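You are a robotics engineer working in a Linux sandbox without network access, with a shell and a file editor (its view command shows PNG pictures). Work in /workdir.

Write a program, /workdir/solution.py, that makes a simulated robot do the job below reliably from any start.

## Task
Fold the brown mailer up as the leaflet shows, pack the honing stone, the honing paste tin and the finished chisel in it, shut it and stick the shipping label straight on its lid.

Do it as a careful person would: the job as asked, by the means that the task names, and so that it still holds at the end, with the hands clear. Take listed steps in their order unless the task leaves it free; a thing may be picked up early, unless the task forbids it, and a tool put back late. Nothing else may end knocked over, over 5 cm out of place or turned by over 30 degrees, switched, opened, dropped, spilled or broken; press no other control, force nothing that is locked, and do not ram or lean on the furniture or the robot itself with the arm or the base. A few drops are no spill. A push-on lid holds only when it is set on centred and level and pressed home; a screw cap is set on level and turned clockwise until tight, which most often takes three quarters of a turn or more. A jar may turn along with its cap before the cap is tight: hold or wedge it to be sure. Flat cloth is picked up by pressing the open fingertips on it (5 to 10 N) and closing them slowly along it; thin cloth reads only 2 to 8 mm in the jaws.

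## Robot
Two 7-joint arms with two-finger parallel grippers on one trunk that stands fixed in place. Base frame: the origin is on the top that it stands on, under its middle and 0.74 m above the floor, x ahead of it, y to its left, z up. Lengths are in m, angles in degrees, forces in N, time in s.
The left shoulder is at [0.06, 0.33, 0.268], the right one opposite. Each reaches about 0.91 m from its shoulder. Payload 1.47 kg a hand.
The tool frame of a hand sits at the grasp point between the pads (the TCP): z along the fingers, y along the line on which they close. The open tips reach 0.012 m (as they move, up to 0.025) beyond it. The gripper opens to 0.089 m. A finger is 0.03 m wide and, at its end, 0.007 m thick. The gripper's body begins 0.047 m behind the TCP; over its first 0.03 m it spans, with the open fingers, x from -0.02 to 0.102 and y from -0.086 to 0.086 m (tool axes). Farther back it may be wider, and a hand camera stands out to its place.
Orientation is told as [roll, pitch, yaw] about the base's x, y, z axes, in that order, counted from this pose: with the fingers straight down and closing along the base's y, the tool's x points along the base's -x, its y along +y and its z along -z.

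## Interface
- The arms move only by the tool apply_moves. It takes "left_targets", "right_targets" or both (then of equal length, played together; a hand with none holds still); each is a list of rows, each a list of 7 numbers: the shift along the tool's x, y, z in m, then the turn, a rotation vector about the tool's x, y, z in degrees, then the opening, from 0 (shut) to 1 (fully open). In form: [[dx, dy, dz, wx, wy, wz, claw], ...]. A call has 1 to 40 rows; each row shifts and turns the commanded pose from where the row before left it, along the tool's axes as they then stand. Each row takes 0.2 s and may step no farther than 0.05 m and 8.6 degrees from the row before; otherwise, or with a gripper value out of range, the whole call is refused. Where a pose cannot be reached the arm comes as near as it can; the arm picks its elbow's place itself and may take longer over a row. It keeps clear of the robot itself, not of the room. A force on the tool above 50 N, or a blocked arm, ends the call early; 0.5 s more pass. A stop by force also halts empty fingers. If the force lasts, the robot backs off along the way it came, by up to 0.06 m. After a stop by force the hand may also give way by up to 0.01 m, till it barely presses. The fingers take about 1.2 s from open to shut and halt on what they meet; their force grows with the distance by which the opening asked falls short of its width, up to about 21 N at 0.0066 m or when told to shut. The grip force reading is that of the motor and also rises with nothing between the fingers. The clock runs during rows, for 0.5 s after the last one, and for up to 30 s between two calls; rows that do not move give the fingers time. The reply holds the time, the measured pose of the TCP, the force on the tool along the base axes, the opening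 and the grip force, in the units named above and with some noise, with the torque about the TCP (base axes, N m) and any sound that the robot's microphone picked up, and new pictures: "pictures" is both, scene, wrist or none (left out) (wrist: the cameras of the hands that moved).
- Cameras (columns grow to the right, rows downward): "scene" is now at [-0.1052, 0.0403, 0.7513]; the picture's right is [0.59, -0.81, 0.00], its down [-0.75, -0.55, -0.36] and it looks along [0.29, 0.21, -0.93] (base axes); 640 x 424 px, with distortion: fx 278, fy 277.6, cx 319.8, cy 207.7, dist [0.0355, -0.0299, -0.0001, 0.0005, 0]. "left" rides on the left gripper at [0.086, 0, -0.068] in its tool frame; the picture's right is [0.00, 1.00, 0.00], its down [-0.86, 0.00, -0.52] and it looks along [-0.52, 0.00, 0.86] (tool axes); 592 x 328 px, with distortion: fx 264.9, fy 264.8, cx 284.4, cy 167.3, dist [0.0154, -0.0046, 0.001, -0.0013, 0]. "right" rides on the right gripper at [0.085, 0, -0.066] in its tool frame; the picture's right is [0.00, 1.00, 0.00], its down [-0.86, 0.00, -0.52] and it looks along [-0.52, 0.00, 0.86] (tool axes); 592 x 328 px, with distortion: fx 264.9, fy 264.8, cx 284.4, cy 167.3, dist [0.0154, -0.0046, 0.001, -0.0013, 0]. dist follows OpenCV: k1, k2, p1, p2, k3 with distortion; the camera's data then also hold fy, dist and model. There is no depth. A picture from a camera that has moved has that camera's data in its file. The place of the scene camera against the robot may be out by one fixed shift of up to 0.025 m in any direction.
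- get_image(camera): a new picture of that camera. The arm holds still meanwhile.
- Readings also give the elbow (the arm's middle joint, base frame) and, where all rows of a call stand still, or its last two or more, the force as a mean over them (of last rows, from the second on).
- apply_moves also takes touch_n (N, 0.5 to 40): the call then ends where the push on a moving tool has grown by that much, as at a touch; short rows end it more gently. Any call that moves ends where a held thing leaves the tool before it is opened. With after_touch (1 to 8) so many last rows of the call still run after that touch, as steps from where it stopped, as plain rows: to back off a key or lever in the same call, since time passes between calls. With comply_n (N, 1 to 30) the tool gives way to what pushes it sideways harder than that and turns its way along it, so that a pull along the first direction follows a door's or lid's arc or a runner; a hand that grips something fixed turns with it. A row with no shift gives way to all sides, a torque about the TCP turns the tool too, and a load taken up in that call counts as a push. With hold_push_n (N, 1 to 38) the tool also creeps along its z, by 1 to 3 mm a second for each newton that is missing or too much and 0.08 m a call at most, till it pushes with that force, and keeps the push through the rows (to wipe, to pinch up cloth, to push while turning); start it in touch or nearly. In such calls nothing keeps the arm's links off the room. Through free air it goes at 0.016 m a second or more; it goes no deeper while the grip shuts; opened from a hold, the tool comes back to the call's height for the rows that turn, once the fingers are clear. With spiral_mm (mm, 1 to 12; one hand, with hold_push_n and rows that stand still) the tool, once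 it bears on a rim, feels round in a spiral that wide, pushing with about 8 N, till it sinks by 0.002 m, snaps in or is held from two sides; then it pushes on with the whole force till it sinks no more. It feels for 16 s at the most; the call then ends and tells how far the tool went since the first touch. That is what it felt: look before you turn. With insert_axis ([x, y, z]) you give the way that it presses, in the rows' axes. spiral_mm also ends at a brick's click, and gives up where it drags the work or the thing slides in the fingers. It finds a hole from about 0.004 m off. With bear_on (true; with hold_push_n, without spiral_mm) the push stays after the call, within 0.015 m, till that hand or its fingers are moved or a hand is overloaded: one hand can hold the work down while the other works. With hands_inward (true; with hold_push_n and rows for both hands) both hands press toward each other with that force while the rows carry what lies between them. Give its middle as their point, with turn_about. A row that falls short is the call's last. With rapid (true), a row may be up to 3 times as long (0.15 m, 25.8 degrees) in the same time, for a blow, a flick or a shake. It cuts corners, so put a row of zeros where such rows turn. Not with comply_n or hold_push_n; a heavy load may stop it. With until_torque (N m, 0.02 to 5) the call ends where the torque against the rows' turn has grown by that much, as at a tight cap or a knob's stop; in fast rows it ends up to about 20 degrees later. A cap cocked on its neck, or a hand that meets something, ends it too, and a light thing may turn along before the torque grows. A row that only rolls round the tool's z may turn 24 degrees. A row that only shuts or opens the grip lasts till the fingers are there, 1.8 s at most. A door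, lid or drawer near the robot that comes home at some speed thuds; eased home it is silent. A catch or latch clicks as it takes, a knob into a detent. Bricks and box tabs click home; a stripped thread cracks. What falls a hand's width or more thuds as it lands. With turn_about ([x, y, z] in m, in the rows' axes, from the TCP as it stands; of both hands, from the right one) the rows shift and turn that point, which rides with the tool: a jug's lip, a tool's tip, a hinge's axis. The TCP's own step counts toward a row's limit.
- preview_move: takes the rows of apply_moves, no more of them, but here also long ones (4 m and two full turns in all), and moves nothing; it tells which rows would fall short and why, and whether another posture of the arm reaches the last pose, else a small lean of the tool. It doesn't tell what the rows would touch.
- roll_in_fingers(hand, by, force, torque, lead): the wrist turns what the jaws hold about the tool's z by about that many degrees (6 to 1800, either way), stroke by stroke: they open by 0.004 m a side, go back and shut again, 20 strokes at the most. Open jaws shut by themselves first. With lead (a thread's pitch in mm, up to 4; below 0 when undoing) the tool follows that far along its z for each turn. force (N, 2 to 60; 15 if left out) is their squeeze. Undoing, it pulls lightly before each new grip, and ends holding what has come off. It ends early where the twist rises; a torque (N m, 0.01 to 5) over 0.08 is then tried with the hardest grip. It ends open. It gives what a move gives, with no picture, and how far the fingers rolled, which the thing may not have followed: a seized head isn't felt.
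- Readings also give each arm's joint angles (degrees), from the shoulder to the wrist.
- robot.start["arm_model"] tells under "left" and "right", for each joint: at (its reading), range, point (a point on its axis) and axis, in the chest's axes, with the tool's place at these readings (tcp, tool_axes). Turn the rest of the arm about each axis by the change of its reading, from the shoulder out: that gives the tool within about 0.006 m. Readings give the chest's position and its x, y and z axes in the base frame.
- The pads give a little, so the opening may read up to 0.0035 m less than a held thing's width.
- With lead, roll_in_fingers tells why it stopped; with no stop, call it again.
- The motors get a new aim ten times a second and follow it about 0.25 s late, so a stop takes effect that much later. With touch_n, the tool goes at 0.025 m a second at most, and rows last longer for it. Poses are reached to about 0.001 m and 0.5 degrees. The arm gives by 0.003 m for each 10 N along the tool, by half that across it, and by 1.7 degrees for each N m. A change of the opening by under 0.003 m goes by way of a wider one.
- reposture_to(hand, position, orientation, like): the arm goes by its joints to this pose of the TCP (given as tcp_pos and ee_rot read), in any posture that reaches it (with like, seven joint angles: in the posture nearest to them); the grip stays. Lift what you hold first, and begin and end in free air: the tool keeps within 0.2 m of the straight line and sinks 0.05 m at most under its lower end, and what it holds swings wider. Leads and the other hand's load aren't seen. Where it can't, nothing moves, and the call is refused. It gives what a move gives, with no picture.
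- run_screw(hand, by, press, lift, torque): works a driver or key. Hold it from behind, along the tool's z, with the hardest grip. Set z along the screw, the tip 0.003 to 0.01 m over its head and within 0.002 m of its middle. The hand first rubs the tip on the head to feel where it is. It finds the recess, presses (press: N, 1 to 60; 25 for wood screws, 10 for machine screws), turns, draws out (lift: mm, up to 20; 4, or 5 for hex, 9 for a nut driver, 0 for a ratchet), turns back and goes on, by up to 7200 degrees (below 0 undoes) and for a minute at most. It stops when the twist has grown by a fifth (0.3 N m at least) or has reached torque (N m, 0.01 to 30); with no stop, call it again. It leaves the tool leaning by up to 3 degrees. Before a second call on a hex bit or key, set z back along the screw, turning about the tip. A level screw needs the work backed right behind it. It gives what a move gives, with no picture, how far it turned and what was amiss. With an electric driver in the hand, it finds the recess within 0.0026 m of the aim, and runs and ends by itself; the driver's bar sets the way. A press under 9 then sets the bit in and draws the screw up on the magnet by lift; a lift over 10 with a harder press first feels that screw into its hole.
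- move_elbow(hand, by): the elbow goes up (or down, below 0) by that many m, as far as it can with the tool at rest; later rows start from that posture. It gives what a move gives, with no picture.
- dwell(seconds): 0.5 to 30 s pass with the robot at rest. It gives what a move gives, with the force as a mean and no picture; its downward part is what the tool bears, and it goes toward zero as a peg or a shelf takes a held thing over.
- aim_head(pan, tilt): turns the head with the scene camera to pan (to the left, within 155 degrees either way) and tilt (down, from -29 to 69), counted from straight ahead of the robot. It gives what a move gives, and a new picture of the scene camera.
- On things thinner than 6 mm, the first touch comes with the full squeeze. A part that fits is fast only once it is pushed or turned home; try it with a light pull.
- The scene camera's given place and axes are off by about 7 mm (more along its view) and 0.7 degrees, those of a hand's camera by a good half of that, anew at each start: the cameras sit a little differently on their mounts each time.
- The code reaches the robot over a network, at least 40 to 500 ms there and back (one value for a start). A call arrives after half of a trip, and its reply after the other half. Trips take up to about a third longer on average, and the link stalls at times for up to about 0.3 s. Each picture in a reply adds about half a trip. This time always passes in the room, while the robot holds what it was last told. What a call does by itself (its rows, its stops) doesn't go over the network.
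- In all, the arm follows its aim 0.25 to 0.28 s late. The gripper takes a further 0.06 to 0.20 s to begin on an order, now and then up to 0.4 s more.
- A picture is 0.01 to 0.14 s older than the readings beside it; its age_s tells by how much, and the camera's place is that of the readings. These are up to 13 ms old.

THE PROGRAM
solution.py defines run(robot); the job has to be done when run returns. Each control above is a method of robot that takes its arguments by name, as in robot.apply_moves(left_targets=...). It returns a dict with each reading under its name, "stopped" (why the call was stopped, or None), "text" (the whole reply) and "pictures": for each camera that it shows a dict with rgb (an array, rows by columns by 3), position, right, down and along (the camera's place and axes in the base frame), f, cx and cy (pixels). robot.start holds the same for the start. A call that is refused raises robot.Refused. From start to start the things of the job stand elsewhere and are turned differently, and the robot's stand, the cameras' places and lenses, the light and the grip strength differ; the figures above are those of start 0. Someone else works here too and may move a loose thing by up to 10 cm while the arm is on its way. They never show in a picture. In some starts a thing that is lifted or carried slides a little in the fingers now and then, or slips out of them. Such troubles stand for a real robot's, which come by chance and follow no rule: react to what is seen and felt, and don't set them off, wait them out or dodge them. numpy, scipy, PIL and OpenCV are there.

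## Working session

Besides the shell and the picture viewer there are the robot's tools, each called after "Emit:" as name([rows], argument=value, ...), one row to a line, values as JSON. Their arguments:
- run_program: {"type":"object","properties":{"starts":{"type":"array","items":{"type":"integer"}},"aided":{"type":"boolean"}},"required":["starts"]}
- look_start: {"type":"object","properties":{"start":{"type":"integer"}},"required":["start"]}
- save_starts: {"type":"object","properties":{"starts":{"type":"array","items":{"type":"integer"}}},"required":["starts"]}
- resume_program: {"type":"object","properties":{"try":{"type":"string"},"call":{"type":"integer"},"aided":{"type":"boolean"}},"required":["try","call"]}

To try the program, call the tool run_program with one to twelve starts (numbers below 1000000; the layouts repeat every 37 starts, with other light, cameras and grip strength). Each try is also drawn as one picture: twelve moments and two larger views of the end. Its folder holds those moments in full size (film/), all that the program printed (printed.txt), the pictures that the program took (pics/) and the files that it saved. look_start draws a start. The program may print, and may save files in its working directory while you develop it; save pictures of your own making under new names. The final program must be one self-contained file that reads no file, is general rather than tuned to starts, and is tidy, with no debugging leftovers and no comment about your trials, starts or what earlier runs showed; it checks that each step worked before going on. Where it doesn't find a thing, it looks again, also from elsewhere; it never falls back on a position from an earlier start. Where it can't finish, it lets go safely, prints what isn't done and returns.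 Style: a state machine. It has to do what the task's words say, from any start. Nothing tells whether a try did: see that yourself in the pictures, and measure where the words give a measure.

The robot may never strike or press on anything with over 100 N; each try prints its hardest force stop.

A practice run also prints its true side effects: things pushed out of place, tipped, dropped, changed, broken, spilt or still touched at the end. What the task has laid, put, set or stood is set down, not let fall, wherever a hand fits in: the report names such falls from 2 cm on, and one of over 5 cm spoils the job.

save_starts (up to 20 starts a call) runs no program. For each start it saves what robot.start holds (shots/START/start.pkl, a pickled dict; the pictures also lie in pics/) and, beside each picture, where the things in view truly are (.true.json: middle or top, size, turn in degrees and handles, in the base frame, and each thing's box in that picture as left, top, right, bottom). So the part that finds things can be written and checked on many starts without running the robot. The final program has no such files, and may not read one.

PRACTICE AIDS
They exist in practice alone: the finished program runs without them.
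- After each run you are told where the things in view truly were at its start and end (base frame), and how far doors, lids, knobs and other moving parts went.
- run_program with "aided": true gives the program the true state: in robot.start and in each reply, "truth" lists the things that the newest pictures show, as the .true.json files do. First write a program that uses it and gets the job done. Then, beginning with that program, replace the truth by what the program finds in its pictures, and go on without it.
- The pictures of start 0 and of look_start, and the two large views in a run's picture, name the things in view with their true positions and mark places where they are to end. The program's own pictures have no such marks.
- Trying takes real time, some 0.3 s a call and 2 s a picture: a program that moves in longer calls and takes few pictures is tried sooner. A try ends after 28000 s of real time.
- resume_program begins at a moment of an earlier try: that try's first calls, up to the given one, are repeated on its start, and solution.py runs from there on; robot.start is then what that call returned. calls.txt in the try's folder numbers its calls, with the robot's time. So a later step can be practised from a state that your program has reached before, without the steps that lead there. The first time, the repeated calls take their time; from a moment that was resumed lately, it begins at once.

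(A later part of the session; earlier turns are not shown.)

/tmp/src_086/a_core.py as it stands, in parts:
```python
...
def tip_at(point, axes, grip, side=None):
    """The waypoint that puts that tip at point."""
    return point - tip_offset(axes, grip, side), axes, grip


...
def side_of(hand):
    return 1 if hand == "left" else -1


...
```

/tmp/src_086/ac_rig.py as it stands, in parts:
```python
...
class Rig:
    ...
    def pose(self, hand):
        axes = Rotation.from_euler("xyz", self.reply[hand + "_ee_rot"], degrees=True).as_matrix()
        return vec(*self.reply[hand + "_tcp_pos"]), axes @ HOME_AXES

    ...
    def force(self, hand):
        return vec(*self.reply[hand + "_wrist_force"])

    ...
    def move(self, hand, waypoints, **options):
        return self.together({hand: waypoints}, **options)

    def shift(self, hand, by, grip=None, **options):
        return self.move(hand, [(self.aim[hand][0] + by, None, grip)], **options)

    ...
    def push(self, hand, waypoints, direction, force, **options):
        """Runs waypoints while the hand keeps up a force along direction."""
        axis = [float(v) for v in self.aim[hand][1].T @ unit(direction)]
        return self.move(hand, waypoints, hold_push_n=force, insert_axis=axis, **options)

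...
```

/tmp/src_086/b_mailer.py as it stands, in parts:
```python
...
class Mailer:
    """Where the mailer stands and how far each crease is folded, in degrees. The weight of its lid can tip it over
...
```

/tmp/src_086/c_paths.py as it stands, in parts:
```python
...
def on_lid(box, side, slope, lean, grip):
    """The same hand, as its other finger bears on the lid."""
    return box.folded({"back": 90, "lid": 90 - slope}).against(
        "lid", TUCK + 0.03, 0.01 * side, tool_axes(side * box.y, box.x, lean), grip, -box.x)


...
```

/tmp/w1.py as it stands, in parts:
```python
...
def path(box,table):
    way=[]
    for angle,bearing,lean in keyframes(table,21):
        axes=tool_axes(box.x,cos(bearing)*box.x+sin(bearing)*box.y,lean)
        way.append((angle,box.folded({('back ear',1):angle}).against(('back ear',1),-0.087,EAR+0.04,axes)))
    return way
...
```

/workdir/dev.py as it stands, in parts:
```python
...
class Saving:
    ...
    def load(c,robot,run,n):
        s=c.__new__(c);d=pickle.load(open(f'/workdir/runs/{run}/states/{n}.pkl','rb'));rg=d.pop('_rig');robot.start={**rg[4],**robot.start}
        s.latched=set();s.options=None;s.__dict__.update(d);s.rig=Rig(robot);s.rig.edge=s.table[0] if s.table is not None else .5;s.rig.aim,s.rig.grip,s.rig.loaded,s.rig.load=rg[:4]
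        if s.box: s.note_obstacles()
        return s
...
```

Emit:
run_program(starts=[3348,3341,3360], aided=true)

```text
start 3348: the program ran to its end; ended at 893 s after 628 calls; force stops 0; side effects: none; picture: runs/087_start3348/film.png
truly, at the start (base frame, m): brown mailer middle [0.225, 0.058, 0.002], turned 71.0 degrees; honing stone middle [0.287, -0.202, 0.009], turned -75.0 degrees; brown mailer inside top [0.221, 0.059, 0.003], turned 71.0 degrees; honing paste tin middle [0.282, -0.325, 0.009], turned 95.0 degrees; finished chisel middle [0.093, -0.174, 0.01], turned -20.0 degrees; brown mailer right front ear middle [0.355, 0.154, 0.002], turned to -0.0 degrees (shut 90.0, open 0.0); brown mailer right outer wall middle [0.27, 0.191, 0.002], turned to 0.0 degrees (shut 90.0, open 0.0); brown mailer front wall middle [0.313, 0.028, 0.002], turned to 0.0 degrees (shut 90.0, open 0.0); brown mailer right wall top middle [0.282, 0.224, 0.002], turned to 0.0 degrees (shut 90.0, open 0.0); brown mailer left front ear middle [0.269, -0.097, 0.002], turned to -0.0 degrees (shut 90.0, open 0.0); brown mailer right inner wall middle [0.293, 0.256, 0.002], turned to 0.0 degrees (shut 90.0, open 0.0); brown mailer right back ear middle [0.181, 0.213, 0.002], turned to 0.0 degrees (shut 90.0, open 0.0); brown mailer left outer wall middle [0.18, -0.074, 0.002], turned to 0.0 degrees (shut 90.0, open 0.0); brown mailer left wall top middle [0.169, -0.107, 0.002], turned to 0.0 degrees (shut 90.0, open 0.0); brown mailer left inner wall middle [0.158, -0.14, 0.002], turned to 0.0 degrees (shut 90.0, open 0.0); brown mailer back wall middle [0.137, 0.088, 0.002], turned to -0.0 degrees (shut 90.0, open 0.0)
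truly, at the end (base frame, m): shipping label middle [0.307, 0.186, 0.064], turned 90.0 degrees; brown mailer left wall top middle [0.311, 0.056, 0.065], turned to 83.4 degrees (shut 90.0, open 0.0); brown mailer right wall top middle [0.309, 0.266, 0.065], turned to 85.3 degrees (shut 90.0, open 0.0); brown mailer left front ear middle [0.347, 0.056, 0.033], turned to 89.5 degrees (shut 90.0, open 0.0); brown mailer right front ear middle [0.345, 0.267, 0.033], turned to 89.5 degrees (shut 90.0, open 0.0); brown mailer left lid wing middle [0.305, 0.064, 0.039], turned to 89.1 degrees (shut 90.0, open 0.0); brown mailer left outer wall middle [0.311, 0.053, 0.033], turned to 89.6 degrees (shut 90.0, open 0.0); brown mailer right lid wing middle [0.303, 0.259, 0.039], turned to 89.1 degrees (shut 90.0, open 0.0); brown mailer left inner wall middle [0.311, 0.06, 0.034], turned to 95.9 degrees (shut 90.0, open 0.0); brown mailer right outer wall middle [0.309, 0.27, 0.033], turned to 89.5 degrees (shut 90.0, open 0.0); brown mailer right inner wall middle [0.309, 0.263, 0.034], turned to 94.0 degrees (shut 90.0, open 0.0); brown mailer lid middle [0.304, 0.161, 0.062], turned to 96.5 degrees (shut 90.0, open 0.0); brown mailer front wall middle [0.373, 0.162, 0.033], turned to 87.1 degrees (shut 90.0, open 0.0); brown mailer tuck flap middle [0.366, 0.162, 0.032], turned to 82.4 degrees (shut 90.0, open 0.0); brown mailer back wall middle [0.246, 0.161, 0.033], turned to 85.7 degrees (shut 90.0, open 0.0)
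truly, parts that move: brown mailer right front ear turns from 90 (shut) to 0 (open) degrees: -0 at the start, -65.6 to 164.2 on the way, 89.5 at the end; brown mailer right outer wall turns from 90 (shut) to 0 (open) degrees: 0 at the start, 0 to 90.4 on the way, 89.5 at the end; brown mailer front wall turns from 90 (shut) to 0 (open) degrees: 0 at the start, 0 to 161.3 on the way, 87.1 at the end; brown mailer right wall top turns from 90 (shut) to 0 (open) degrees: 0 at the start, -0.2 to 99 on the way, 85.3 at the end; brown mailer left front ear turns from 90 (shut) to 0 (open) degrees: -0 at the start, -65.6 to 164.7 on the way, 89.5 at the end; brown mailer right inner wall turns from 90 (shut) to 0 (open) degrees: 0 at the start, -0.2 to 108.3 on the way, 94 at the end; brown mailer right back ear turns from 90 (shut) to 0 (open) degrees: 0 at the start, -1.1 to 164.9 on the way, 89.5 at the end; brown mailer left outer wall turns from 90 (shut) to 0 (open) degrees: 0 at the start, -0.8 to 90.5 on the way, 89.6 at the end
calls 628 cpu 54 trouble: a move ended early: stopped (left hand): the held thing left  | trouble: a move ended early: stopped (left hand): the held thing left

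start 3341: the program ran to its end; ended at 855 s after 590 calls; force stops 0; side effects: none; picture: runs/087_start3341/film.png
truly, at the start (base frame, m): brown mailer middle [0.216, 0.133, 0.002], turned 91.0 degrees; honing stone middle [0.268, -0.192, 0.009], turned 72.0 degrees; brown mailer inside top [0.212, 0.133, 0.003], turned 91.0 degrees; honing paste tin middle [0.23, -0.328, 0.009], turned -178.0 degrees; finished chisel middle [0.059, -0.226, 0.01], turned 180.0 degrees; brown mailer right front ear middle [0.304, 0.267, 0.002], turned to -0.0 degrees (shut 90.0, open 0.0); brown mailer front wall middle [0.308, 0.135, 0.002], turned to 0.0 degrees (shut 90.0, open 0.0); brown mailer right outer wall middle [0.212, 0.273, 0.002], turned to 0.0 degrees (shut 90.0, open 0.0); brown mailer right wall top middle [0.212, 0.307, 0.002], turned to 0.0 degrees (shut 90.0, open 0.0); brown mailer right inner wall middle [0.211, 0.342, 0.002], turned to 0.0 degrees (shut 90.0, open 0.0); brown mailer left front ear middle [0.31, 0.002, 0.002], turned to -0.0 degrees (shut 90.0, open 0.0); brown mailer left inner wall middle [0.22, -0.076, 0.002], turned to 0.0 degrees (shut 90.0, open 0.0); brown mailer left wall top middle [0.219, -0.042, 0.002], turned to 0.0 degrees (shut 90.0, open 0.0); brown mailer left outer wall middle [0.219, -0.007, 0.002], turned to 0.0 degrees (shut 90.0, open 0.0); brown mailer right back ear middle [0.121, 0.263, 0.002], turned to 0.0 degrees (shut 90.0, open 0.0); brown mailer back wall middle [0.122, 0.131, 0.002], turned to -0.0 degrees (shut 90.0, open 0.0)
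truly, at the end (base frame, m): shipping label middle [0.309, 0.19, 0.064], turned 93.0 degrees; brown mailer left wall top middle [0.316, 0.059, 0.065], turned to 82.8 degrees (shut 90.0, open 0.0); brown mailer right wall top middle [0.31, 0.27, 0.065], turned to 86.5 degrees (shut 90.0, open 0.0); brown mailer left lid wing middle [0.311, 0.067, 0.039], turned to 89.1 degrees (shut 90.0, open 0.0); brown mailer left outer wall middle [0.316, 0.056, 0.033], turned to 89.6 degrees (shut 90.0, open 0.0); brown mailer left inner wall middle [0.316, 0.063, 0.034], turned to 96.5 degrees (shut 90.0, open 0.0); brown mailer right lid wing middle [0.305, 0.262, 0.039], turned to 89.1 degrees (shut 90.0, open 0.0); brown mailer right outer wall middle [0.31, 0.273, 0.033], turned to 89.5 degrees (shut 90.0, open 0.0); brown mailer right inner wall middle [0.31, 0.266, 0.034], turned to 92.9 degrees (shut 90.0, open 0.0); brown mailer lid middle [0.308, 0.164, 0.062], turned to 95.5 degrees (shut 90.0, open 0.0); brown mailer front wall middle [0.376, 0.166, 0.033], turned to 87.8 degrees (shut 90.0, open 0.0); brown mailer tuck flap middle [0.369, 0.166, 0.032], turned to 83.5 degrees (shut 90.0, open 0.0); brown mailer back wall middle [0.25, 0.163, 0.033], turned to 86.7 degrees (shut 90.0, open 0.0)
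truly, parts that move: brown mailer right front ear turns from 90 (shut) to 0 (open) degrees: -0 at the start, -78.8 to 164 on the way, 89.5 at the end; brown mailer front wall turns from 90 (shut) to 0 (open) degrees: 0 at the start, 0 to 164.6 on the way, 87.8 at the end; brown mailer right outer wall turns from 90 (shut) to 0 (open) degrees: 0 at the start, 0 to 90.4 on the way, 89.5 at the end; brown mailer right wall top turns from 90 (shut) to 0 (open) degrees: 0 at the start, 0 to 98.8 on the way, 86.5 at the end; brown mailer right inner wall turns from 90 (shut) to 0 (open) degrees: 0 at the start, 0 to 109 on the way, 92.9 at the end; brown mailer left front ear turns from 90 (shut) to 0 (open) degrees: -0 at the start, -78.8 to 167.9 on the way, 89.5 at the end; brown mailer left inner wall turns from 90 (shut) to 0 (open) degrees: 0 at the start, 0 to 108.9 on the way, 96.5 at the end; brown mailer left wall top turns from 90 (shut) to 0 (open) degrees: 0 at the start, -0.6 to 98.1 on the way, 82.8 at the end
calls 590 cpu 63

start 3360: the program ran to its end; ended at 1024 s after 633 calls; force stops 0; side effects: none; picture: runs/087_start3360/film.png
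truly, at the start (base frame, m): brown mailer middle [0.206, 0.042, 0.002], turned 108.0 degrees; honing stone middle [0.236, -0.288, 0.009], turned -164.0 degrees; brown mailer inside top [0.203, 0.041, 0.003], turned 108.0 degrees; honing paste tin middle [0.373, -0.147, 0.009], turned -1.0 degrees; finished chisel middle [0.238, -0.395, 0.01], turned -166.0 degrees; shipping label middle [0.249, 0.4, 0.075], turned 104.0 degrees; brown mailer front wall middle [0.295, 0.07, 0.002], turned to 0.0 degrees (shut 90.0, open 0.0); brown mailer left front ear middle [0.334, -0.056, 0.002], turned to -0.0 degrees (shut 90.0, open 0.0); brown mailer left inner wall middle [0.271, -0.157, 0.002], turned to 0.0 degrees (shut 90.0, open 0.0); brown mailer left wall top middle [0.26, -0.125, 0.002], turned to 0.0 degrees (shut 90.0, open 0.0); brown mailer right front ear middle [0.253, 0.196, 0.002], turned to -0.0 degrees (shut 90.0, open 0.0); brown mailer left outer wall middle [0.249, -0.091, 0.002], turned to 0.0 degrees (shut 90.0, open 0.0); brown mailer right outer wall middle [0.164, 0.175, 0.002], turned to 0.0 degrees (shut 90.0, open 0.0); brown mailer left back ear middle [0.16, -0.112, 0.002], turned to 0.0 degrees (shut 90.0, open 0.0); brown mailer back wall middle [0.118, 0.013, 0.002], turned to -0.0 degrees (shut 90.0, open 0.0); brown mailer right wall top middle [0.153, 0.208, 0.002], turned to 0.0 degrees (shut 90.0, open 0.0)
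truly, at the end (base frame, m): shipping label middle [0.362, 0.186, 0.064], turned 91.0 degrees; brown mailer left wall top middle [0.367, 0.055, 0.065], turned to 84.3 degrees (shut 90.0, open 0.0); brown mailer right wall top middle [0.365, 0.265, 0.065], turned to 85.2 degrees (shut 90.0, open 0.0); brown mailer left front ear middle [0.403, 0.055, 0.033], turned to 89.5 degrees (shut 90.0, open 0.0); brown mailer right front ear middle [0.401, 0.266, 0.033], turned to 89.5 degrees (shut 90.0, open 0.0); brown mailer left lid wing middle [0.363, 0.063, 0.039], turned to 89.1 degrees (shut 90.0, open 0.0); brown mailer right lid wing middle [0.361, 0.257, 0.039], turned to 89.1 degrees (shut 90.0, open 0.0); brown mailer left outer wall middle [0.367, 0.052, 0.033], turned to 89.6 degrees (shut 90.0, open 0.0); brown mailer left inner wall middle [0.367, 0.059, 0.034], turned to 95.0 degrees (shut 90.0, open 0.0); brown mailer right outer wall middle [0.365, 0.269, 0.033], turned to 89.6 degrees (shut 90.0, open 0.0); brown mailer right inner wall middle [0.365, 0.262, 0.034], turned to 94.1 degrees (shut 90.0, open 0.0); brown mailer lid middle [0.362, 0.16, 0.062], turned to 95.0 degrees (shut 90.0, open 0.0); brown mailer front wall middle [0.429, 0.161, 0.033], turned to 87.5 degrees (shut 90.0, open 0.0); brown mailer tuck flap middle [0.423, 0.161, 0.032], turned to 84.1 degrees (shut 90.0, open 0.0); brown mailer back wall middle [0.303, 0.16, 0.033], turned to 87.2 degrees (shut 90.0, open 0.0); label feeder middle [0.217, 0.392, 0.038], turned 104.0 degrees
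truly, parts that move: brown mailer front wall turns from 90 (shut) to 0 (open) degrees: 0 at the start, 0 to 161 on the way, 87.5 at the end; brown mailer left front ear turns from 90 (shut) to 0 (open) degrees: -0 at the start, -65.8 to 165.6 on the way, 89.5 at the end; brown mailer left inner wall turns from 90 (shut) to 0 (open) degrees: 0 at the start, 0 to 107.8 on the way, 95 at the end; brown mailer left wall top turns from 90 (shut) to 0 (open) degrees: 0 at the start, -0.6 to 99.3 on the way, 84.3 at the end; brown mailer right front ear turns from 90 (shut) to 0 (open) degrees: -0 at the start, -65.8 to 164.3 on the way, 89.5 at the end; brown mailer left outer wall turns from 90 (shut) to 0 (open) degrees: 0 at the start, -0.1 to 90.4 on the way, 89.6 at the end; brown mailer right outer wall turns from 90 (shut) to 0 (open) degrees: 0 at the start, 0 to 90.4 on the way, 89.6 at the end; brown mailer left back ear turns from 90 (shut) to 0 (open) degrees: 0 at the start, -2.8 to 170.4 on the way, 89.5 at the end
calls 633 cpu 59
```

```bash
cd /workdir; cat > solution.py <<'E'
import sys
sys.path.insert(0,'/workdir')
from dev import *
def run(robot):
    rig=Rig(robot)
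    def show(tag):
        T={}
        for c in('scene','right','left'):
            for t in robot.get_image(camera=c).get('truth') or []: T[t['name']]=t
        print(tag,rig.pose('right')[0],rig.force('right'),[(n[-10:],t['centre'],t.get('tilt'),t.get('now')) for n,t in T.items() if n in('brown mailer','honing stone','honing paste tin','brown mailer lid','brown mailer front wall')])
    show('at499')
    p,R=rig.pose('right');x=R[:,0]
    for k,d in enumerate((-0.02*UP,-0.02*UP-0.02*x,-0.02*UP-0.053*x)):
        rig.move('right',[(p+d,)],step=0.012);show(k)
E
```

```text
(no output)
```

Emit:
resume_program(try="086_start3348", call=499, aided=true)

```text
start 3348: the program ran to its end; ended at 720 s after 15 calls; force stops 1, the hardest at 50 N; side effects: none; picture: runs/088_start3348/film.png
truly, at the start (base frame, m): brown mailer middle [0.225, 0.058, 0.002], turned 71.0 degrees; honing stone middle [0.287, -0.202, 0.009], turned -75.0 degrees; brown mailer inside top [0.221, 0.059, 0.003], turned 71.0 degrees; honing paste tin middle [0.282, -0.325, 0.009], turned 95.0 degrees; finished chisel middle [0.093, -0.174, 0.01], turned -20.0 degrees; brown mailer right front ear middle [0.355, 0.154, 0.002], turned to -0.0 degrees (shut 90.0, open 0.0); brown mailer right outer wall middle [0.27, 0.191, 0.002], turned to 0.0 degrees (shut 90.0, open 0.0); brown mailer front wall middle [0.313, 0.028, 0.002], turned to 0.0 degrees (shut 90.0, open 0.0); brown mailer right wall top middle [0.282, 0.224, 0.002], turned to 0.0 degrees (shut 90.0, open 0.0); brown mailer left front ear middle [0.269, -0.097, 0.002], turned to -0.0 degrees (shut 90.0, open 0.0); brown mailer right inner wall middle [0.293, 0.256, 0.002], turned to 0.0 degrees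 (shut 90.0, open 0.0); brown mailer right back ear middle [0.181, 0.213, 0.002], turned to 0.0 degrees (shut 90.0, open 0.0); brown mailer left outer wall middle [0.18, -0.074, 0.002], turned to 0.0 degrees (shut 90.0, open 0.0); brown mailer left wall top middle [0.169, -0.107, 0.002], turned to 0.0 degrees (shut 90.0, open 0.0); brown mailer left inner wall middle [0.158, -0.14, 0.002], turned to 0.0 degrees (shut 90.0, open 0.0); brown mailer back wall middle [0.137, 0.088, 0.002], turned to -0.0 degrees (shut 90.0, open 0.0)
truly, at the end (base frame, m): brown mailer middle [0.305, 0.162, 0.002], turned 90.0 degrees; honing stone middle [0.268, 0.116, 0.017], turned -89.0 degrees; brown mailer inside top [0.301, 0.162, 0.003], turned 90.0 degrees; honing paste tin middle [0.275, 0.195, 0.012], turned 95.0 degrees; shipping label middle [0.029, 0.513, 0.075], turned 114.0 degrees; brown mailer left inner wall middle [0.305, 0.061, 0.034], turned to 95.5 degrees (shut 90.0, open 0.0); brown mailer left outer wall middle [0.305, 0.054, 0.033], turned to 89.6 degrees (shut 90.0, open 0.0); brown mailer back wall middle [0.24, 0.162, 0.033], turned to 84.1 degrees (shut 90.0, open 0.0); brown mailer left wall top middle [0.305, 0.057, 0.065], turned to 83.8 degrees (shut 90.0, open 0.0); brown mailer front wall middle [0.368, 0.163, 0.033], turned to 87.3 degrees (shut 90.0, open 0.0); brown mailer lid middle [0.211, 0.162, 0.118], turned to -19.4 degrees (shut 90.0, open 0.0); brown mailer left lid wing middle [0.232, 0.063, 0.129], turned to 83.6 degrees (shut 90.0, open 0.0); brown mailer right inner wall middle [0.304, 0.264, 0.034], turned to 93.6 degrees (shut 90.0, open 0.0); brown mailer right back ear middle [0.267, 0.268, 0.034], turned to 89.5 degrees (shut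 90.0, open 0.0); brown mailer right wall top middle [0.304, 0.268, 0.065], turned to 85.7 degrees (shut 90.0, open 0.0); brown mailer right outer wall middle [0.304, 0.271, 0.033], turned to 89.5 degrees (shut 90.0, open 0.0)
truly, parts that move: brown mailer right front ear turns from 90 (shut) to 0 (open) degrees: -0 at the start, -64.8 to 162.9 on the way, 89.5 at the end; brown mailer right outer wall turns from 90 (shut) to 0 (open) degrees: 0 at the start, 0 to 90.4 on the way, 89.5 at the end; brown mailer front wall turns from 90 (shut) to 0 (open) degrees: 0 at the start, 0 to 160.9 on the way, 87.3 at the end; brown mailer right wall top turns from 90 (shut) to 0 (open) degrees: 0 at the start, -0.2 to 98.9 on the way, 85.7 at the end; brown mailer left front ear turns from 90 (shut) to 0 (open) degrees: -0 at the start, -64.8 to 165 on the way, 89.5 at the end; brown mailer right inner wall turns from 90 (shut) to 0 (open) degrees: 0 at the start, -0.1 to 108.7 on the way, 93.6 at the end; brown mailer right back ear turns from 90 (shut) to 0 (open) degrees: 0 at the start, -3.5 to 166.2 on the way, 89.5 at the end; brown mailer left outer wall turns from 90 (shut) to 0 (open) degrees: 0 at the start, -0.9 to 90.4 on the way, 89.6 at the end
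at499 [0.3445 0.1185 0.0544] [0.4 0.6 0.4] [('own mailer', [0.306, 0.162, 0.002], 0, None), ('ning stone', [0.315, 0.116, 0.012], 0, None), (' paste tin', [0.277, 0.193, 0.012], 0, None), ('front wall', [0.369, 0.162, 0.033], None, 87.3), ('mailer lid', [0.213, 0.161, 0.118], None, -19.4)]
0 [0.3494 0.1185 0.044 ] [ 4.9 -4.4 16.4] [('own mailer', [0.305, 0.162, 0.002], 0, None), ('ning stone', [0.314, 0.115, 0.017], 90, None), (' paste tin', [0.275, 0.195, 0.012], 0, None), ('front wall', [0.368, 0.163, 0.033], None, 87.3)]
1 [0.3242 0.1181 0.0339] [0.2 0.1 0. ] [('own mailer', [0.305, 0.162, 0.002], 0, None), ('ning stone', [0.301, 0.115, 0.017], 90, None), (' paste tin', [0.275, 0.195, 0.012], 0, None), ('front wall', [0.368, 0.163, 0.033], None, 87.3), ('mailer lid', [0.211, 0.162, 0.118], None, -19.4)]
2 [0.2916 0.1181 0.0349] [ 0.8 -0.2 -0.6] [('own mailer', [0.305, 0.162, 0.002], 0, None), ('ning stone', [0.268, 0.116, 0.017], 90, None), (' paste tin', [0.275, 0.195, 0.012], 0, None), ('front wall', [0.368, 0.163, 0.033], None, 87.3), ('mailer lid', [0.211, 0.162, 0.118], None, -19.4)]
```

```bash
cd /workdir; cat > tools/align.py <<'E'
import sys,difflib,re
a,b=sys.argv[1:3]
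L=lambda r:[l.split()[3][0] for l in open(f'/workdir/runs/{r}/calls.txt')]
A,B=L(a),L(b);where={}
for l in open(f'/workdir/runs/{b}/log.txt'):
    m=re.match(r'#(\d+) \S+ (\S+)',l)
    if m: where[int(m[1])]=m[2]
for op,i,j,k,l in difflib.SequenceMatcher(None,A,B,autojunk=False).get_opcodes():
    if op!='equal' and abs((j-i)-(l-k))>1: print(op,i,j,''.join(A[i:j]),'|',k,l,''.join(B[k:l]),where.get(k),where.get(k+1))
E
for s in 3341 3360; do echo $s; python tools/align.py 086_start$s 087_start$s; done; sed -n 1,60p src/b_mailer.py; grep -h "shut:29[0-9]" runs/08[057]_start*/log.txt | grep touch | sed -E 's/\{.*(.lid.: [0-9.]+).*/\1/' | cut -c1-110 | awk '{$1="";$2="";print}' | head -30; grep -n "def on_lid" -A8 src/c_paths.py
```

```text
3341
insert 109 109  | 108 115 gggraaa swing:172<travel:163 snap:15<snap:84
delete 118 125 aaagggr | 124 124  travel:165<go:44 raise_back_wall:132<act:112
insert 402 402  | 401 407 rrrrag withdraw:139<let_go:22 swing:172<travel:163
delete 433 436 rrr | 437 437  swing:172<travel:163 travel:165<go:44
3360
insert 456 456  | 454 460 ragggg swing:172<travel:163 swing:172<travel:163
insert 462 462  | 467 500 grggrggraggarggrrggraaaaargaaagar snap:15<snap:84 snap:15<snap:84
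delete 487 502 gaaagarragaaaar | 525 525  swing:172<travel:163 swing:172<travel:163


# ---------------------------------------------------------------- the mailer

CARD = 0.003
FRONT, BACK, LID, TUCK = 0.0615, -0.0617, -0.125, -0.243        # creases of the flat blank, along its x
EAR, SIDE, TOP, INNER, WING = 0.1049, 0.1083, 0.1713, 0.1781, 0.097     # and along its y
WALL = 0.063
SIDE_REACH = 0.239
SIDES = (1, -1)


def blank_panels():
    """name: (parent, a point of the crease, the way from it to the free edge, outline), as the blank lies flat.
    Its x runs from the middle of the base to the front wall, its y to the left."""
    def mirrored(half):
        return half + [(x, -y) for x, y in half[::-1]]

    def both_ends(half):
        return half + [(-x, y) for x, y in half[::-1]]

    panels = {"base": (None, None, None, mirrored([(61.5, 108.3), (-61.7, 108.3)])),
              "front": ("base", FRONT * EX, EX, mirrored([(61.5, 104.9), (124.5, 104.9)])),
              "back": ("base", BACK * EX, -EX, mirrored([(-61.7, 104.9), (-125, 104.9)])),
              "lid": ("back", LID * EX, -EX, mirrored([(-125, 97), (-243, 97)])),
              "tuck": ("lid", TUCK * EX, -EX, mirrored([(-243, 92), (-287, 92), (-300.4, 79)]))}
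    ear = [(65, 104.9), (65, 162), (103.5, 162), (121, 143.5), (121, 104.9)]
    for side in SIDES:
        for name, parent, crease, outline in (
                ("front ear", "front", EAR, ear), ("back ear", "back", EAR, [(-x, y) for x, y in ear]),
                ("outer", "base", SIDE, both_ends([(63, 108.3), (63, 171.3)])),
                ("top", ("outer", side), TOP, both_ends([(60, 171.3), (60, 178.1)])),
                ("inner", ("top", side), INNER, both_ends([(58.6, 178.1), (55.6, 239)])),
                ("wing", "lid", WING, [(-125, 97), (-139.5, 125.5), (-177, 150.5), (-218, 150.5), (-239, 97)])):
            panels[name, side] = (parent, side * crease * EY, side * EY, [(x, side * y) for x, y in outline])
    return {name: (*panel[:3], np.array(panel[3]) / 1000) for name, panel in panels.items()}


PANELS = blank_panels()


class Mailer:
    """Where the mailer stands and how far each crease is folded, in degrees. The weight of its lid can tip it over
    backward: when tipped is 1, it lies on its back wall."""

    def __init__(self, centre, facing, folds=None, tipped=0):
        self.centre, self.facing, self.tipped = vec(centre[0], centre[1], 0), facing, tipped
        self.x, self.y = vec(cos(facing), sin(facing), 0), vec(-sin(facing), cos(facing), 0)
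        self.folds = {name: 0.0 for name in PANELS if name != "base"} | (folds or {})
        rotation = np.stack([self.x, self.y, UP], 1) @ turn(-EY, tipped * self.folds["back"])
        self.frames = {"base": (rotation, self.at(BACK, 0, CARD / 2) - BACK * rotation[:, 0])}

    def folded(self, folds):
        return Mailer(self.centre, self.facing, self.folds | folds, self.tipped)

    def moved(self, centre, facing):
        return Mailer(centre, facing, self.folds, self.tipped)

    def rocked(self, tipped):
        return Mailer(self.centre, self.facing, self.folds, tipped)
211:def on_lid(box, side, slope, lean, grip):
212-    """The same hand, as its other finger bears on the lid."""
213-    return box.folded({"back": 90, "lid": 90 - slope}).against(
214-        "lid", TUCK + 0.03, 0.01 * side, tool_axes(side * box.y, box.x, lean), grip, -box.x)
215-
216-
217-def backstop(box, side, behind):
218-    """Open fingers behind the back wall, which keep the tray from sliding."""
219-    return tip_at(box.at(BACK - 0.015 - behind, 0.022 * side, 0.042), tool_axes(-box.x, -box.x + side * box.y, 17), 0.7)
```

```bash
cd /workdir; cat > tools/lidtouch.py <<'E'
import sys,glob,pickle
sys.path.insert(0,'/workdir')
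from dev import *
for f in sorted(glob.glob('/workdir/runs/08[057]_start*/rec.pkl')):
    R=pickle.load(open(f,'rb'));o=[]
    for n,k,r in R:
        if k.get('touch_n')==14 and len(k.get('left_targets') or k.get('right_targets'))>4:
            h='left' if 'left_targets' in k else 'right';p=r[h+'_tcp_pos']
            if abs(r[h+'_gripper_width']-.058)<.004:
                b=Mailer((.3,0),0,{});o.append((round((p[2]-on_lid(b,side_of(h),0,12,.65)[0][2])*1e3,1),bool(r['stopped']),r[h+'_wrist_force'][2]))
    print(f.split('/')[-2][9:],o,end='; ')
E
python tools/lidtouch.py; echo; grep -h -A3 "push_stone_back" runs/085_start22[2-4]*/log.txt | grep "push_stone_back:2[67][0-9]" | sed -E 's/\{.*\}//' | cut -c1-150 | head -12; sed -n 60,135p src/b_mailer.py; sed -n 1,125p src/ac_rig.py; grep -n "packed" src/*.py | cut -c1-170
```

```text
1111 [(np.float64(-4.5), False, 5.3)]; 1112 []; 1116 [(np.float64(-4.5), False, 3.7)]; 1118 [(np.float64(-4.6), False, 5.9)]; 1122 [(np.float64(-5.0), False, 3.7)]; 1123 [(np.float64(-3.2), False, 4.8)]; 1124 [(np.float64(-4.7), False, 3.3)]; 1125 [(np.float64(-4.9), False, 4.8)]; 1127 [(np.float64(-4.6), False, 2.7)]; 1130 [(np.float64(-4.5), False, 4.0)]; 1131 [(np.float64(-4.9), False, 5.4)]; 61 [(np.float64(-4.8), False, 5.5)]; 2223 [(np.float64(-4.6), False, 4.1)]; 2227 [(np.float64(-5.0), False, 4.5)]; 2230 [(np.float64(-4.1), False, 3.7)]; 2236 [(np.float64(-4.6), False, 4.1)]; 2239 [(np.float64(-5.1), False, 5.5)]; 2242 [(np.float64(-4.9), False, 4.2)]; 2245 [(np.float64(-2.9), False, 7.1)]; 2246 [(np.float64(-4.8), False, 1.9)]; 2247 [(np.float64(-4.6), False, 2.6)]; 2248 [(np.float64(-4.5), False, 3.4)]; 2254 [(np.float64(-4.8), False, 3.8)]; 2256 [(np.float64(-4.7), False, 3.6)]; 3341 [(np.float64(-4.4), False, 4.5)]; 3348 [(np.float64(-4.8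), False, 4.9)]; 3360 [(np.float64(-4.6), False, 6.3)]; 
#434 629s push_stone_back:265<act:112  r[435.4 125.2  54.4] F=[-0.5, 0.2, 0.2] w=26.2 [([0.394, 0.162, 0.002], 93.0, 0)] 
#435 631s push_stone_back:266<act:112  r[382.2 121.   34.6] F=[0.0, 1.0, 0.2] w=26.2 [([0.394, 0.162, 0.002], 93.0, 0)] 
#436 632s push_stone_back:267<act:112  r[431.2 123.7 113.7] F=[0.1, 0.6, 0.3] w=26.2 [([0.394, 0.162, 0.002], 93.0, 0)] 
#423 742s push_stone_back:265<act:112  r[430.8 125.8  55.7] F=[0.9, 0.2, 0.2] w=26.7 [([0.391, 0.163, 0.002], 93.0, 0)] 
#424 744s push_stone_back:266<act:112  r[379.1 122.3  34.9] F=[0.3, 1.4, 0.1] w=26.7 [([0.391, 0.163, 0.002], 93.0, 0)] 
#425 746s push_stone_back:267<act:112  r[427.7 125.  115.1] F=[-0.4, 0.4, -0.1] w=26.7 [([0.391, 0.163, 0.002], 93.0, 0)] 
#423 733s push_stone_back:265<act:112  r[430.7 -37.2  53.4] F=[0.0, 0.7, -0.4] w=26.6 [([0.392, 0.004, 0.002], 93.0, 0)] 
#424 735s push_stone_back:266<act:112  r[379.6 -39.2  35.1] F=[0.2, 0.7, 0.5] w=26.6 [([0.392, 0.004, 0.002], 93.0, 0)] 
#425 737s push_stone_back:267<act:112  r[427.5 -37.7 114.6] F=[0.6, -0.3, 0.0] w=26.6 [([0.392, 0.004, 0.002], 93.0, 0)] 
#413 646s push_stone_back:265<act:112  r[380.1 -58.6  55.3] F=[0.2, 0.1, -0.2] w=26.4 [([0.333, -0.043, 0.002], 109.0, 0)] 
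#414 648s push_stone_back:266<act:112  r[329.9 -75.7  34.9] F=[1.0, 1.0, 0.1] w=26.4 [([0.333, -0.043, 0.002], 109.0, 0)] 
#415 650s push_stone_back:267<act:112  r[375.8 -60.7 115.3] F=[1.3, -0.2, -1.2] w=26.4 [([0.333, -0.043, 0.002], 109.0, 0)] 
        return Mailer(self.centre, self.facing, self.folds, tipped)

    def at(self, x, y, z=0.0):
        return self.centre + x * self.x + y * self.y + z * UP

    def local(self, points):
        return (points - self.centre) @ np.stack([self.x, self.y, UP], 1)

    def frame(self, name):
        """Rotation and shift that take a panel from the flat blank, whose mid-plane is z = 0, to its place."""
        if name not in self.frames:
            parent, crease, outward, _ = PANELS[name]
            rotation, shift = self.frame(parent)
            fold = turn(vec(outward[1], -outward[0], 0), self.folds[name])
            self.frames[name] = rotation @ fold, shift + rotation @ (crease - fold @ crease)
        return self.frames[name]

    def on(self, name, x, y, inward=0.0):
        rotation, shift = self.frame(name)
        return rotation @ vec(x, y, inward) + shift

    def against(self, name, x, y, axes, grip=0.0, finger=None, face=-1):
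        """The waypoint at which a hand, or its finger that lies toward finger, just touches a panel's outer (-1)
        or inner (1) face, with the tip beside that place of the panel."""
        rotation, shift = self.frame(name)
        position, points = tip_at(self.on(name, x, y), axes, grip, finger)[0], hand_points(grip)
        if finger is not None:
            points = points[points[:, 1] * (axes[:, 1] @ finger) > 0]
        away = face * rotation[:, 2]
        away = unit(away - max(0, away @ axes[:, 2]) * axes[:, 2])
        local, local_away = (position + points @ axes.T - shift) @ rotation, away @ rotation
        needed = (face * CARD / 2 - local[:, 2]) / local_away[2]
        meets = within(PANELS[name][3], (local + np.outer(needed, local_away))[:, :2])
        return position + needed[meets].max(initial=0) * away, axes, grip

    def points(self, spacing=0.02):
        """Points all over the card."""
        found = []
        for name, (*_, outline) in PANELS.items():
            rotation, shift = self.frame(name)
            found.append(spread(outline, spacing) @ rotation[:, :2].T + shift)
        return np.vstack(found)


def within(outline, points):
    """Which of the points lie in a convex outline."""
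    edges = np.roll(outline, -1, 0) - outline
    away = points[:, None] - outline
    turns = edges[:, 0] * away[..., 1] - edges[:, 1] * away[..., 0]
    return (turns >= 0).all(1) | (turns <= 0).all(1)


def spread(outline, spacing):
    """Points along a convex outline and within it."""
    rim = np.vstack([np.linspace(a, b, int(np.linalg.norm(b - a) / spacing) + 2)[:-1]
                     for a, b in zip(outline, np.roll(outline, -1, 0))])
    middle = outline.mean(0)
    rings = int(np.ptp(outline, axis=0).min() / 2 / spacing) + 1
    return np.vstack([middle + (rim - middle) * part / rings for part in range(1, rings + 1)] + [middle])


def placed(points, poses):
    """Points of a thing at the origin, for each pose (x, y, facing) of it."""
    turns = Rotation.from_euler("z", poses[:, 2:], degrees=True).as_matrix()
    return points @ turns.transpose(0, 2, 1) + (poses * vec(1, 1, 0))[:, None]


def seen_from(points, poses):
    """Points as a thing at each of these poses sees them."""
    return (points - (poses * vec(1, 1, 0))[:, None]) @ Rotation.from_euler("z", poses[:, 2:], degrees=True).as_matrix()


def arc(outward, degrees, radius, behind=0.0):
    """From a level crease to a point of its flap, which lay toward outward and is folded up by degrees;
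    behind is the distance from the flap's mid-plane toward its outer face."""
    return (radius * cos(degrees) + behind * sin(degrees)) * outward + (radius * sin(degrees) - behind * cos(degrees)) * UP


# ---------------------------------------------------------------- moving

MARGINS = vec(0.035, 0.02, 0.018, 0.0)          # that an arm keeps in free air: see Rig.gaps
TIGHT_MARGINS = vec(0.012, 0.008, 0.004, -0.008)        # where there is no way with those
JOINT_WEIGHTS = vec(30, 30, 20, 25, 15, 15, 6)   # steps to the radian, when a way is looked over
LEAST_GAPS = vec(-0.012, -1, -0.018, -0.02)     # and at its work; the balls are larger than the arm


def rows_of(start, waypoints, step, swing):
    """One pose per row. A waypoint is (position, axes, grip); what is left out or None stays."""
    (position, axes, grip), poses = start, []
    for waypoint in waypoints:
        given = (*waypoint, None, None)[:3]
        goal, goal_axes, grip = (old if new is None else new for new, old in zip(given, (position, axes, grip)))
        spin = Rotation.from_matrix(axes.T @ goal_axes).as_rotvec()
        rows = max(np.linalg.norm(goal - position) / step, np.degrees(np.linalg.norm(spin)) / swing)
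        rows = max(1, int(np.ceil(rows - 1e-6)))
        for part in np.arange(1, rows + 1) / rows:
            poses.append((position + (goal - position) * part, axes @ Rotation.from_rotvec(spin * part).as_matrix(), grip))
        position, axes = goal, goal_axes
    return poses


class Rig:
    """The robot, with the commanded pose of each hand kept in the base frame."""

    def __init__(self, robot):
        self.robot = robot
        self.reply = robot.start
        self.arms = {hand: Arm(hand, robot.start) for hand in HANDS}
        self.aim, self.grip = {}, {}
        self.loaded = set()         # hands whose commanded pose has crept away in a force-controlled move
        self.load = {hand: np.zeros((0, 3)) for hand in HANDS}      # points of what a hand carries, in its tool frame
        self.edge = 0.5             # of the table, ahead of the robot
        self.clicks = 0             # heard so far
        self.keep_off()
        for hand in HANDS:
            self.resync(hand)
            self.grip[hand] = float(np.clip(self.width(hand) / SPAN, 0, 1))

    def call(self, name, **arguments):
        reply = getattr(self.robot, name)(**arguments)
        self.clicks += str(reply.get("heard")).count("click")
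        self.reply = {**self.reply, **reply}
        return self.reply

    def pose(self, hand):
        axes = Rotation.from_euler("xyz", self.reply[hand + "_ee_rot"], degrees=True).as_matrix()
        return vec(*self.reply[hand + "_tcp_pos"]), axes @ HOME_AXES

    def joints(self, hand):
        return np.radians(self.reply[hand + "_joint angles"])

    def balls(self, hand):
        return self.arms[hand].balls(self.joints(hand)[None], self.width(hand) / SPAN)

    def width(self, hand):
        return self.reply[hand + "_gripper_width"]

    def force(self, hand):
        return vec(*self.reply[hand + "_wrist_force"])

    def tip(self, hand, side=None):
        position, axes = self.pose(hand)
        return position + tip_offset(axes, self.width(hand) / SPAN, side)

    def resync(self, hand):
        self.aim[hand] = self.pose(hand)

    def play(self, paths, step=0.045, swing=8.4, carrying=False, **options):
        """Runs waypoints for one or both hands. Returns why the move ended early, or None.
        Card that slips off the fingers ends it only when they are carrying."""
        plans = {hand: rows_of((*self.aim[hand], self.grip[hand]), path, step, swing) for hand, path in paths.items()}
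        length = max(len(plan) for plan in plans.values())
        for hand, plan in plans.items():
            self.check(hand, plan)
        for plan in plans.values():
            plan += plan[-1:] * (length - len(plan))
        for first in range(0, length, 40):
            targets = {}
            for hand, plan in plans.items():
                rows = targets[hand + "_targets"] = []
                for goal, goal_axes, grip in plan[first:first + 40]:
                    position, axes = self.aim[hand]
                    spin = np.degrees(Rotation.from_matrix(axes.T @ goal_axes).as_rotvec())
                    rows.append([float(v) for v in (*(axes.T @ (goal - position)), *spin, grip)])
                    self.aim[hand], self.grip[hand] = (goal, goal_axes), grip
            reply = self.call("apply_moves", **targets, **options)
            short = np.array(re.findall(r"short by ([\d.]+) m and ([\d.]+) degrees", reply["text"]), float).reshape(-1, 2)
            reason = reply["stopped"] or ("out of reach" if (short > (0.006, 6)).any() else None)
            for hand in plans:
                if "hold_push_n" in options:
                    self.loaded.add(hand)
                if reason or len(short) or hand in self.loaded:
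                    self.resync(hand)
                if "hold_push_n" not in options:
                    self.loaded.discard(hand)
            if reason and "held thing left" in reason and not carrying:
                row = re.search(r"row (\d+)", reason)
                rest = first + int(row[1]) - 1 if row else min(first + 40, length) - 1
                return self.play({hand: plan[rest:] for hand, plan in plans.items()}, step, swing, **options)
            if reason:
                return reason
        return None

    def check(self, hand, poses):
        """Refuses poses on which the arm would come to harm."""
        postures, reached = self.arms[hand].follow(self.joints(hand)[None], poses)
        if not reached.all():
            raise NoWay("a pose is out of the " + hand + " arm's reach")
        gaps = self.gaps(hand, postures[0], poses[-1][2])
        if (gaps.min(0) < np.minimum(gaps[0] - 0.004, LEAST_GAPS)).any():
            self.why = gaps[0], gaps.min(0)  #DEBUG
            raise NoWay("the " + hand + " arm has no room for a move")

    def together(self, paths, **options):
        """As play, where nothing but a touch that was asked for may end the move. Tells whether one did."""
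        reason = self.play(paths, **options)
        if reason and "changed by as much as was asked" not in reason:
            raise (NoWay if reason == "out of reach" or "robot's body" in reason else Failed)("a move ended early: " + reason)
        return bool(reason)

    def move(self, hand, waypoints, **options):
src/g_pack.py:262:        y, axes = self.packed[STONE][1] + 0.004, tool_axes(box.x)
src/i_seeing.py:69:            for name in [*self.items, *self.packed]:
src/i_seeing.py:123:                self.packed[name] = self.box.local(centre)
src/i_seeing.py:127:            self.packed.pop(name, None)
src/k_job.py:16:        self.items, self.packed = {}, {}    # things on the table; places of those in the tray
src/k_job.py:43:            if name not in self.items and name not in self.packed:
src/k_job.py:67:                if name not in self.packed:
src/k_job.py:68:                    blocked = name == CHISEL and self.packed[STONE][0] > -0.034 and self.tries.get(("push_stone_back",), 0) < 2
src/k_job.py:122:        done |= {"packing the " + name: name in self.packed for name in ITEMS}
```

```bash
cd /workdir; cat > solution.py <<'E'
import sys
sys.path.insert(0,'/workdir')
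from dev import *
def run(robot):
    rig=Rig(robot);T={};h='right'
    def show(tag):
        for c in('scene','right','left'):
            for t in robot.get_image(camera=c).get('truth') or []: T[t['name']]=t
        print(tag,[(n[-5:],T[n]['centre'][:2],T[n]['yaw'],T[n]['tilt']) for n in('brown mailer','honing stone','honing paste tin')])
    p,R=rig.pose(h);rig.move(h,[(p+0.05*UP,R,0)]);show('at499')
    def drag(n,by,F):
        c=vec(*T[n]['centre']);c[0]=min(c[0],T['brown mailer']['centre'][0]+0.041);c[2]=0.035
        if n.endswith('tin'): c[0]=max(c[0],T['brown mailer']['centre'][0]-.015)
        rig.move(h,[tip_at(c+0.045*UP,R,0),tip_at(c,R,0)])
        t=rig.shift(h,-0.025*UP,step=0.005,touch_n=3)
        rig.push(h,STILL*2+[(rig.aim[h][0]+by*EX,)],-UP,F,step=0.008);f=rig.force(h)
        rig.shift(h,0.06*UP);show((n[-5:],by,F,t,f.round()))
    drag('honing stone',0.036,4);drag('honing stone',-0.025,4);drag('honing stone',0.025,7);drag('honing stone',-0.025,2)
    drag('honing paste tin',0.05,4);drag('honing paste tin',-0.025,4)
E
```

```text
(no output)
```

Emit:
resume_program(try="086_start3348", call=499, aided=true)

```text
start 3348: the program ran to its end; ended at 756 s after 46 calls; force stops 0; side effects: none; picture: runs/089_start3348/film.png
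truly, at the start (base frame, m): brown mailer middle [0.225, 0.058, 0.002], turned 71.0 degrees; honing stone middle [0.287, -0.202, 0.009], turned -75.0 degrees; brown mailer inside top [0.221, 0.059, 0.003], turned 71.0 degrees; honing paste tin middle [0.282, -0.325, 0.009], turned 95.0 degrees; finished chisel middle [0.093, -0.174, 0.01], turned -20.0 degrees; brown mailer right front ear middle [0.355, 0.154, 0.002], turned to -0.0 degrees (shut 90.0, open 0.0); brown mailer right outer wall middle [0.27, 0.191, 0.002], turned to 0.0 degrees (shut 90.0, open 0.0); brown mailer front wall middle [0.313, 0.028, 0.002], turned to 0.0 degrees (shut 90.0, open 0.0); brown mailer right wall top middle [0.282, 0.224, 0.002], turned to 0.0 degrees (shut 90.0, open 0.0); brown mailer left front ear middle [0.269, -0.097, 0.002], turned to -0.0 degrees (shut 90.0, open 0.0); brown mailer right inner wall middle [0.293, 0.256, 0.002], turned to 0.0 degrees (shut 90.0, open 0.0); brown mailer right back ear middle [0.181, 0.213, 0.002], turned to 0.0 degrees (shut 90.0, open 0.0); brown mailer left outer wall middle [0.18, -0.074, 0.002], turned to 0.0 degrees (shut 90.0, open 0.0); brown mailer left wall top middle [0.169, -0.107, 0.002], turned to 0.0 degrees (shut 90.0, open 0.0); brown mailer left inner wall middle [0.158, -0.14, 0.002], turned to 0.0 degrees (shut 90.0, open 0.0); brown mailer back wall middle [0.137, 0.088, 0.002], turned to -0.0 degrees (shut 90.0, open 0.0)
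truly, at the end (base frame, m): brown mailer middle [0.312, 0.165, 0.002], turned 91.0 degrees; honing stone middle [0.329, 0.12, 0.012], turned -91.0 degrees; brown mailer inside top [0.308, 0.165, 0.003], turned 91.0 degrees; honing paste tin middle [0.307, 0.201, 0.012], turned 96.0 degrees; shipping label middle [0.029, 0.513, 0.075], turned 114.0 degrees; brown mailer right wall top middle [0.31, 0.27, 0.065], turned to 85.7 degrees (shut 90.0, open 0.0); brown mailer lid middle [0.218, 0.164, 0.118], turned to -19.5 degrees (shut 90.0, open 0.0); brown mailer right lid wing middle [0.237, 0.263, 0.129], turned to 85.0 degrees (shut 90.0, open 0.0); brown mailer right inner wall middle [0.31, 0.266, 0.034], turned to 93.6 degrees (shut 90.0, open 0.0); brown mailer back wall middle [0.247, 0.164, 0.033], turned to 84.1 degrees (shut 90.0, open 0.0); brown mailer right outer wall middle [0.31, 0.274, 0.033], turned to 89.5 degrees (shut 90.0, open 0.0); brown mailer front wall middle [0.375, 0.166, 0.033], turned to 87.3 degrees (shut 90.0, open 0.0); brown mailer right front ear middle [0.346, 0.271, 0.033], turned to 89.5 degrees (shut 90.0, open 0.0); brown mailer tuck flap middle [0.204, 0.164, 0.198], turned to 49.2 degrees (shut 90.0, open 0.0); brown mailer left wall top middle [0.313, 0.06, 0.065], turned to 83.8 degrees (shut 90.0, open 0.0); brown mailer left lid wing middle [0.24, 0.065, 0.129], turned to 83.5 degrees (shut 90.0, open 0.0)
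truly, parts that move: brown mailer right front ear turns from 90 (shut) to 0 (open) degrees: -0 at the start, -0 to 89.5 on the way, 89.5 at the end; brown mailer right outer wall turns from 90 (shut) to 0 (open) degrees: 0 at the start, 0 to 89.5 on the way, 89.5 at the end; brown mailer front wall turns from 90 (shut) to 0 (open) degrees: 0 at the start, 0 to 87.3 on the way, 87.3 at the end; brown mailer right wall top turns from 90 (shut) to 0 (open) degrees: 0 at the start, 0 to 85.7 on the way, 85.7 at the end; brown mailer left front ear turns from 90 (shut) to 0 (open) degrees: -0 at the start, -0 to 89.5 on the way, 89.5 at the end; brown mailer right inner wall turns from 90 (shut) to 0 (open) degrees: 0 at the start, 0 to 93.6 on the way, 93.6 at the end; brown mailer right back ear turns from 90 (shut) to 0 (open) degrees: 0 at the start, 0 to 89.5 on the way, 89.5 at the end; brown mailer left outer wall turns from 90 (shut) to 0 (open) degrees: 0 at the start, 0 to 89.6 on the way, 89.6 at the end
at499 [('ailer', [0.306, 0.162], 90.0, 0), ('stone', [0.315, 0.116], -89.0, 0), ('e tin', [0.277, 0.193], 96.0, 0)]
('stone', 0.036, 4, True, array([-1., -1.,  4.])) [('ailer', [0.311, 0.163], 91.0, 0), ('stone', [0.324, 0.117], -89.0, 0), ('e tin', [0.282, 0.194], 96.0, 0)]
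('stone', -0.025, 4, True, array([ 3., -1.,  5.])) [('ailer', [0.309, 0.163], 91.0, 0), ('stone', [0.32, 0.118], -89.0, 0), ('e tin', [0.279, 0.195], 96.0, 0)]
('stone', 0.025, 7, True, array([-2., -2.,  9.])) [('ailer', [0.312, 0.165], 91.0, 0), ('stone', [0.333, 0.119], -91.0, 0), ('e tin', [0.283, 0.196], 96.0, 0)]
('stone', -0.025, 2, True, array([ 2., -0.,  2.])) [('ailer', [0.312, 0.165], 91.0, 0), ('stone', [0.329, 0.12], -91.0, 0), ('e tin', [0.282, 0.197], 96.0, 0)]
('e tin', 0.05, 4, True, array([-2.,  0.,  5.])) [('ailer', [0.312, 0.165], 91.0, 0), ('stone', [0.329, 0.12], -91.0, 0), ('e tin', [0.331, 0.2], 96.0, 0)]
('e tin', -0.025, 4, True, array([1., 0., 4.])) [('ailer', [0.312, 0.165], 91.0, 0), ('stone', [0.329, 0.12], -91.0, 0), ('e tin', [0.307, 0.201], 96.0, 0)]
```

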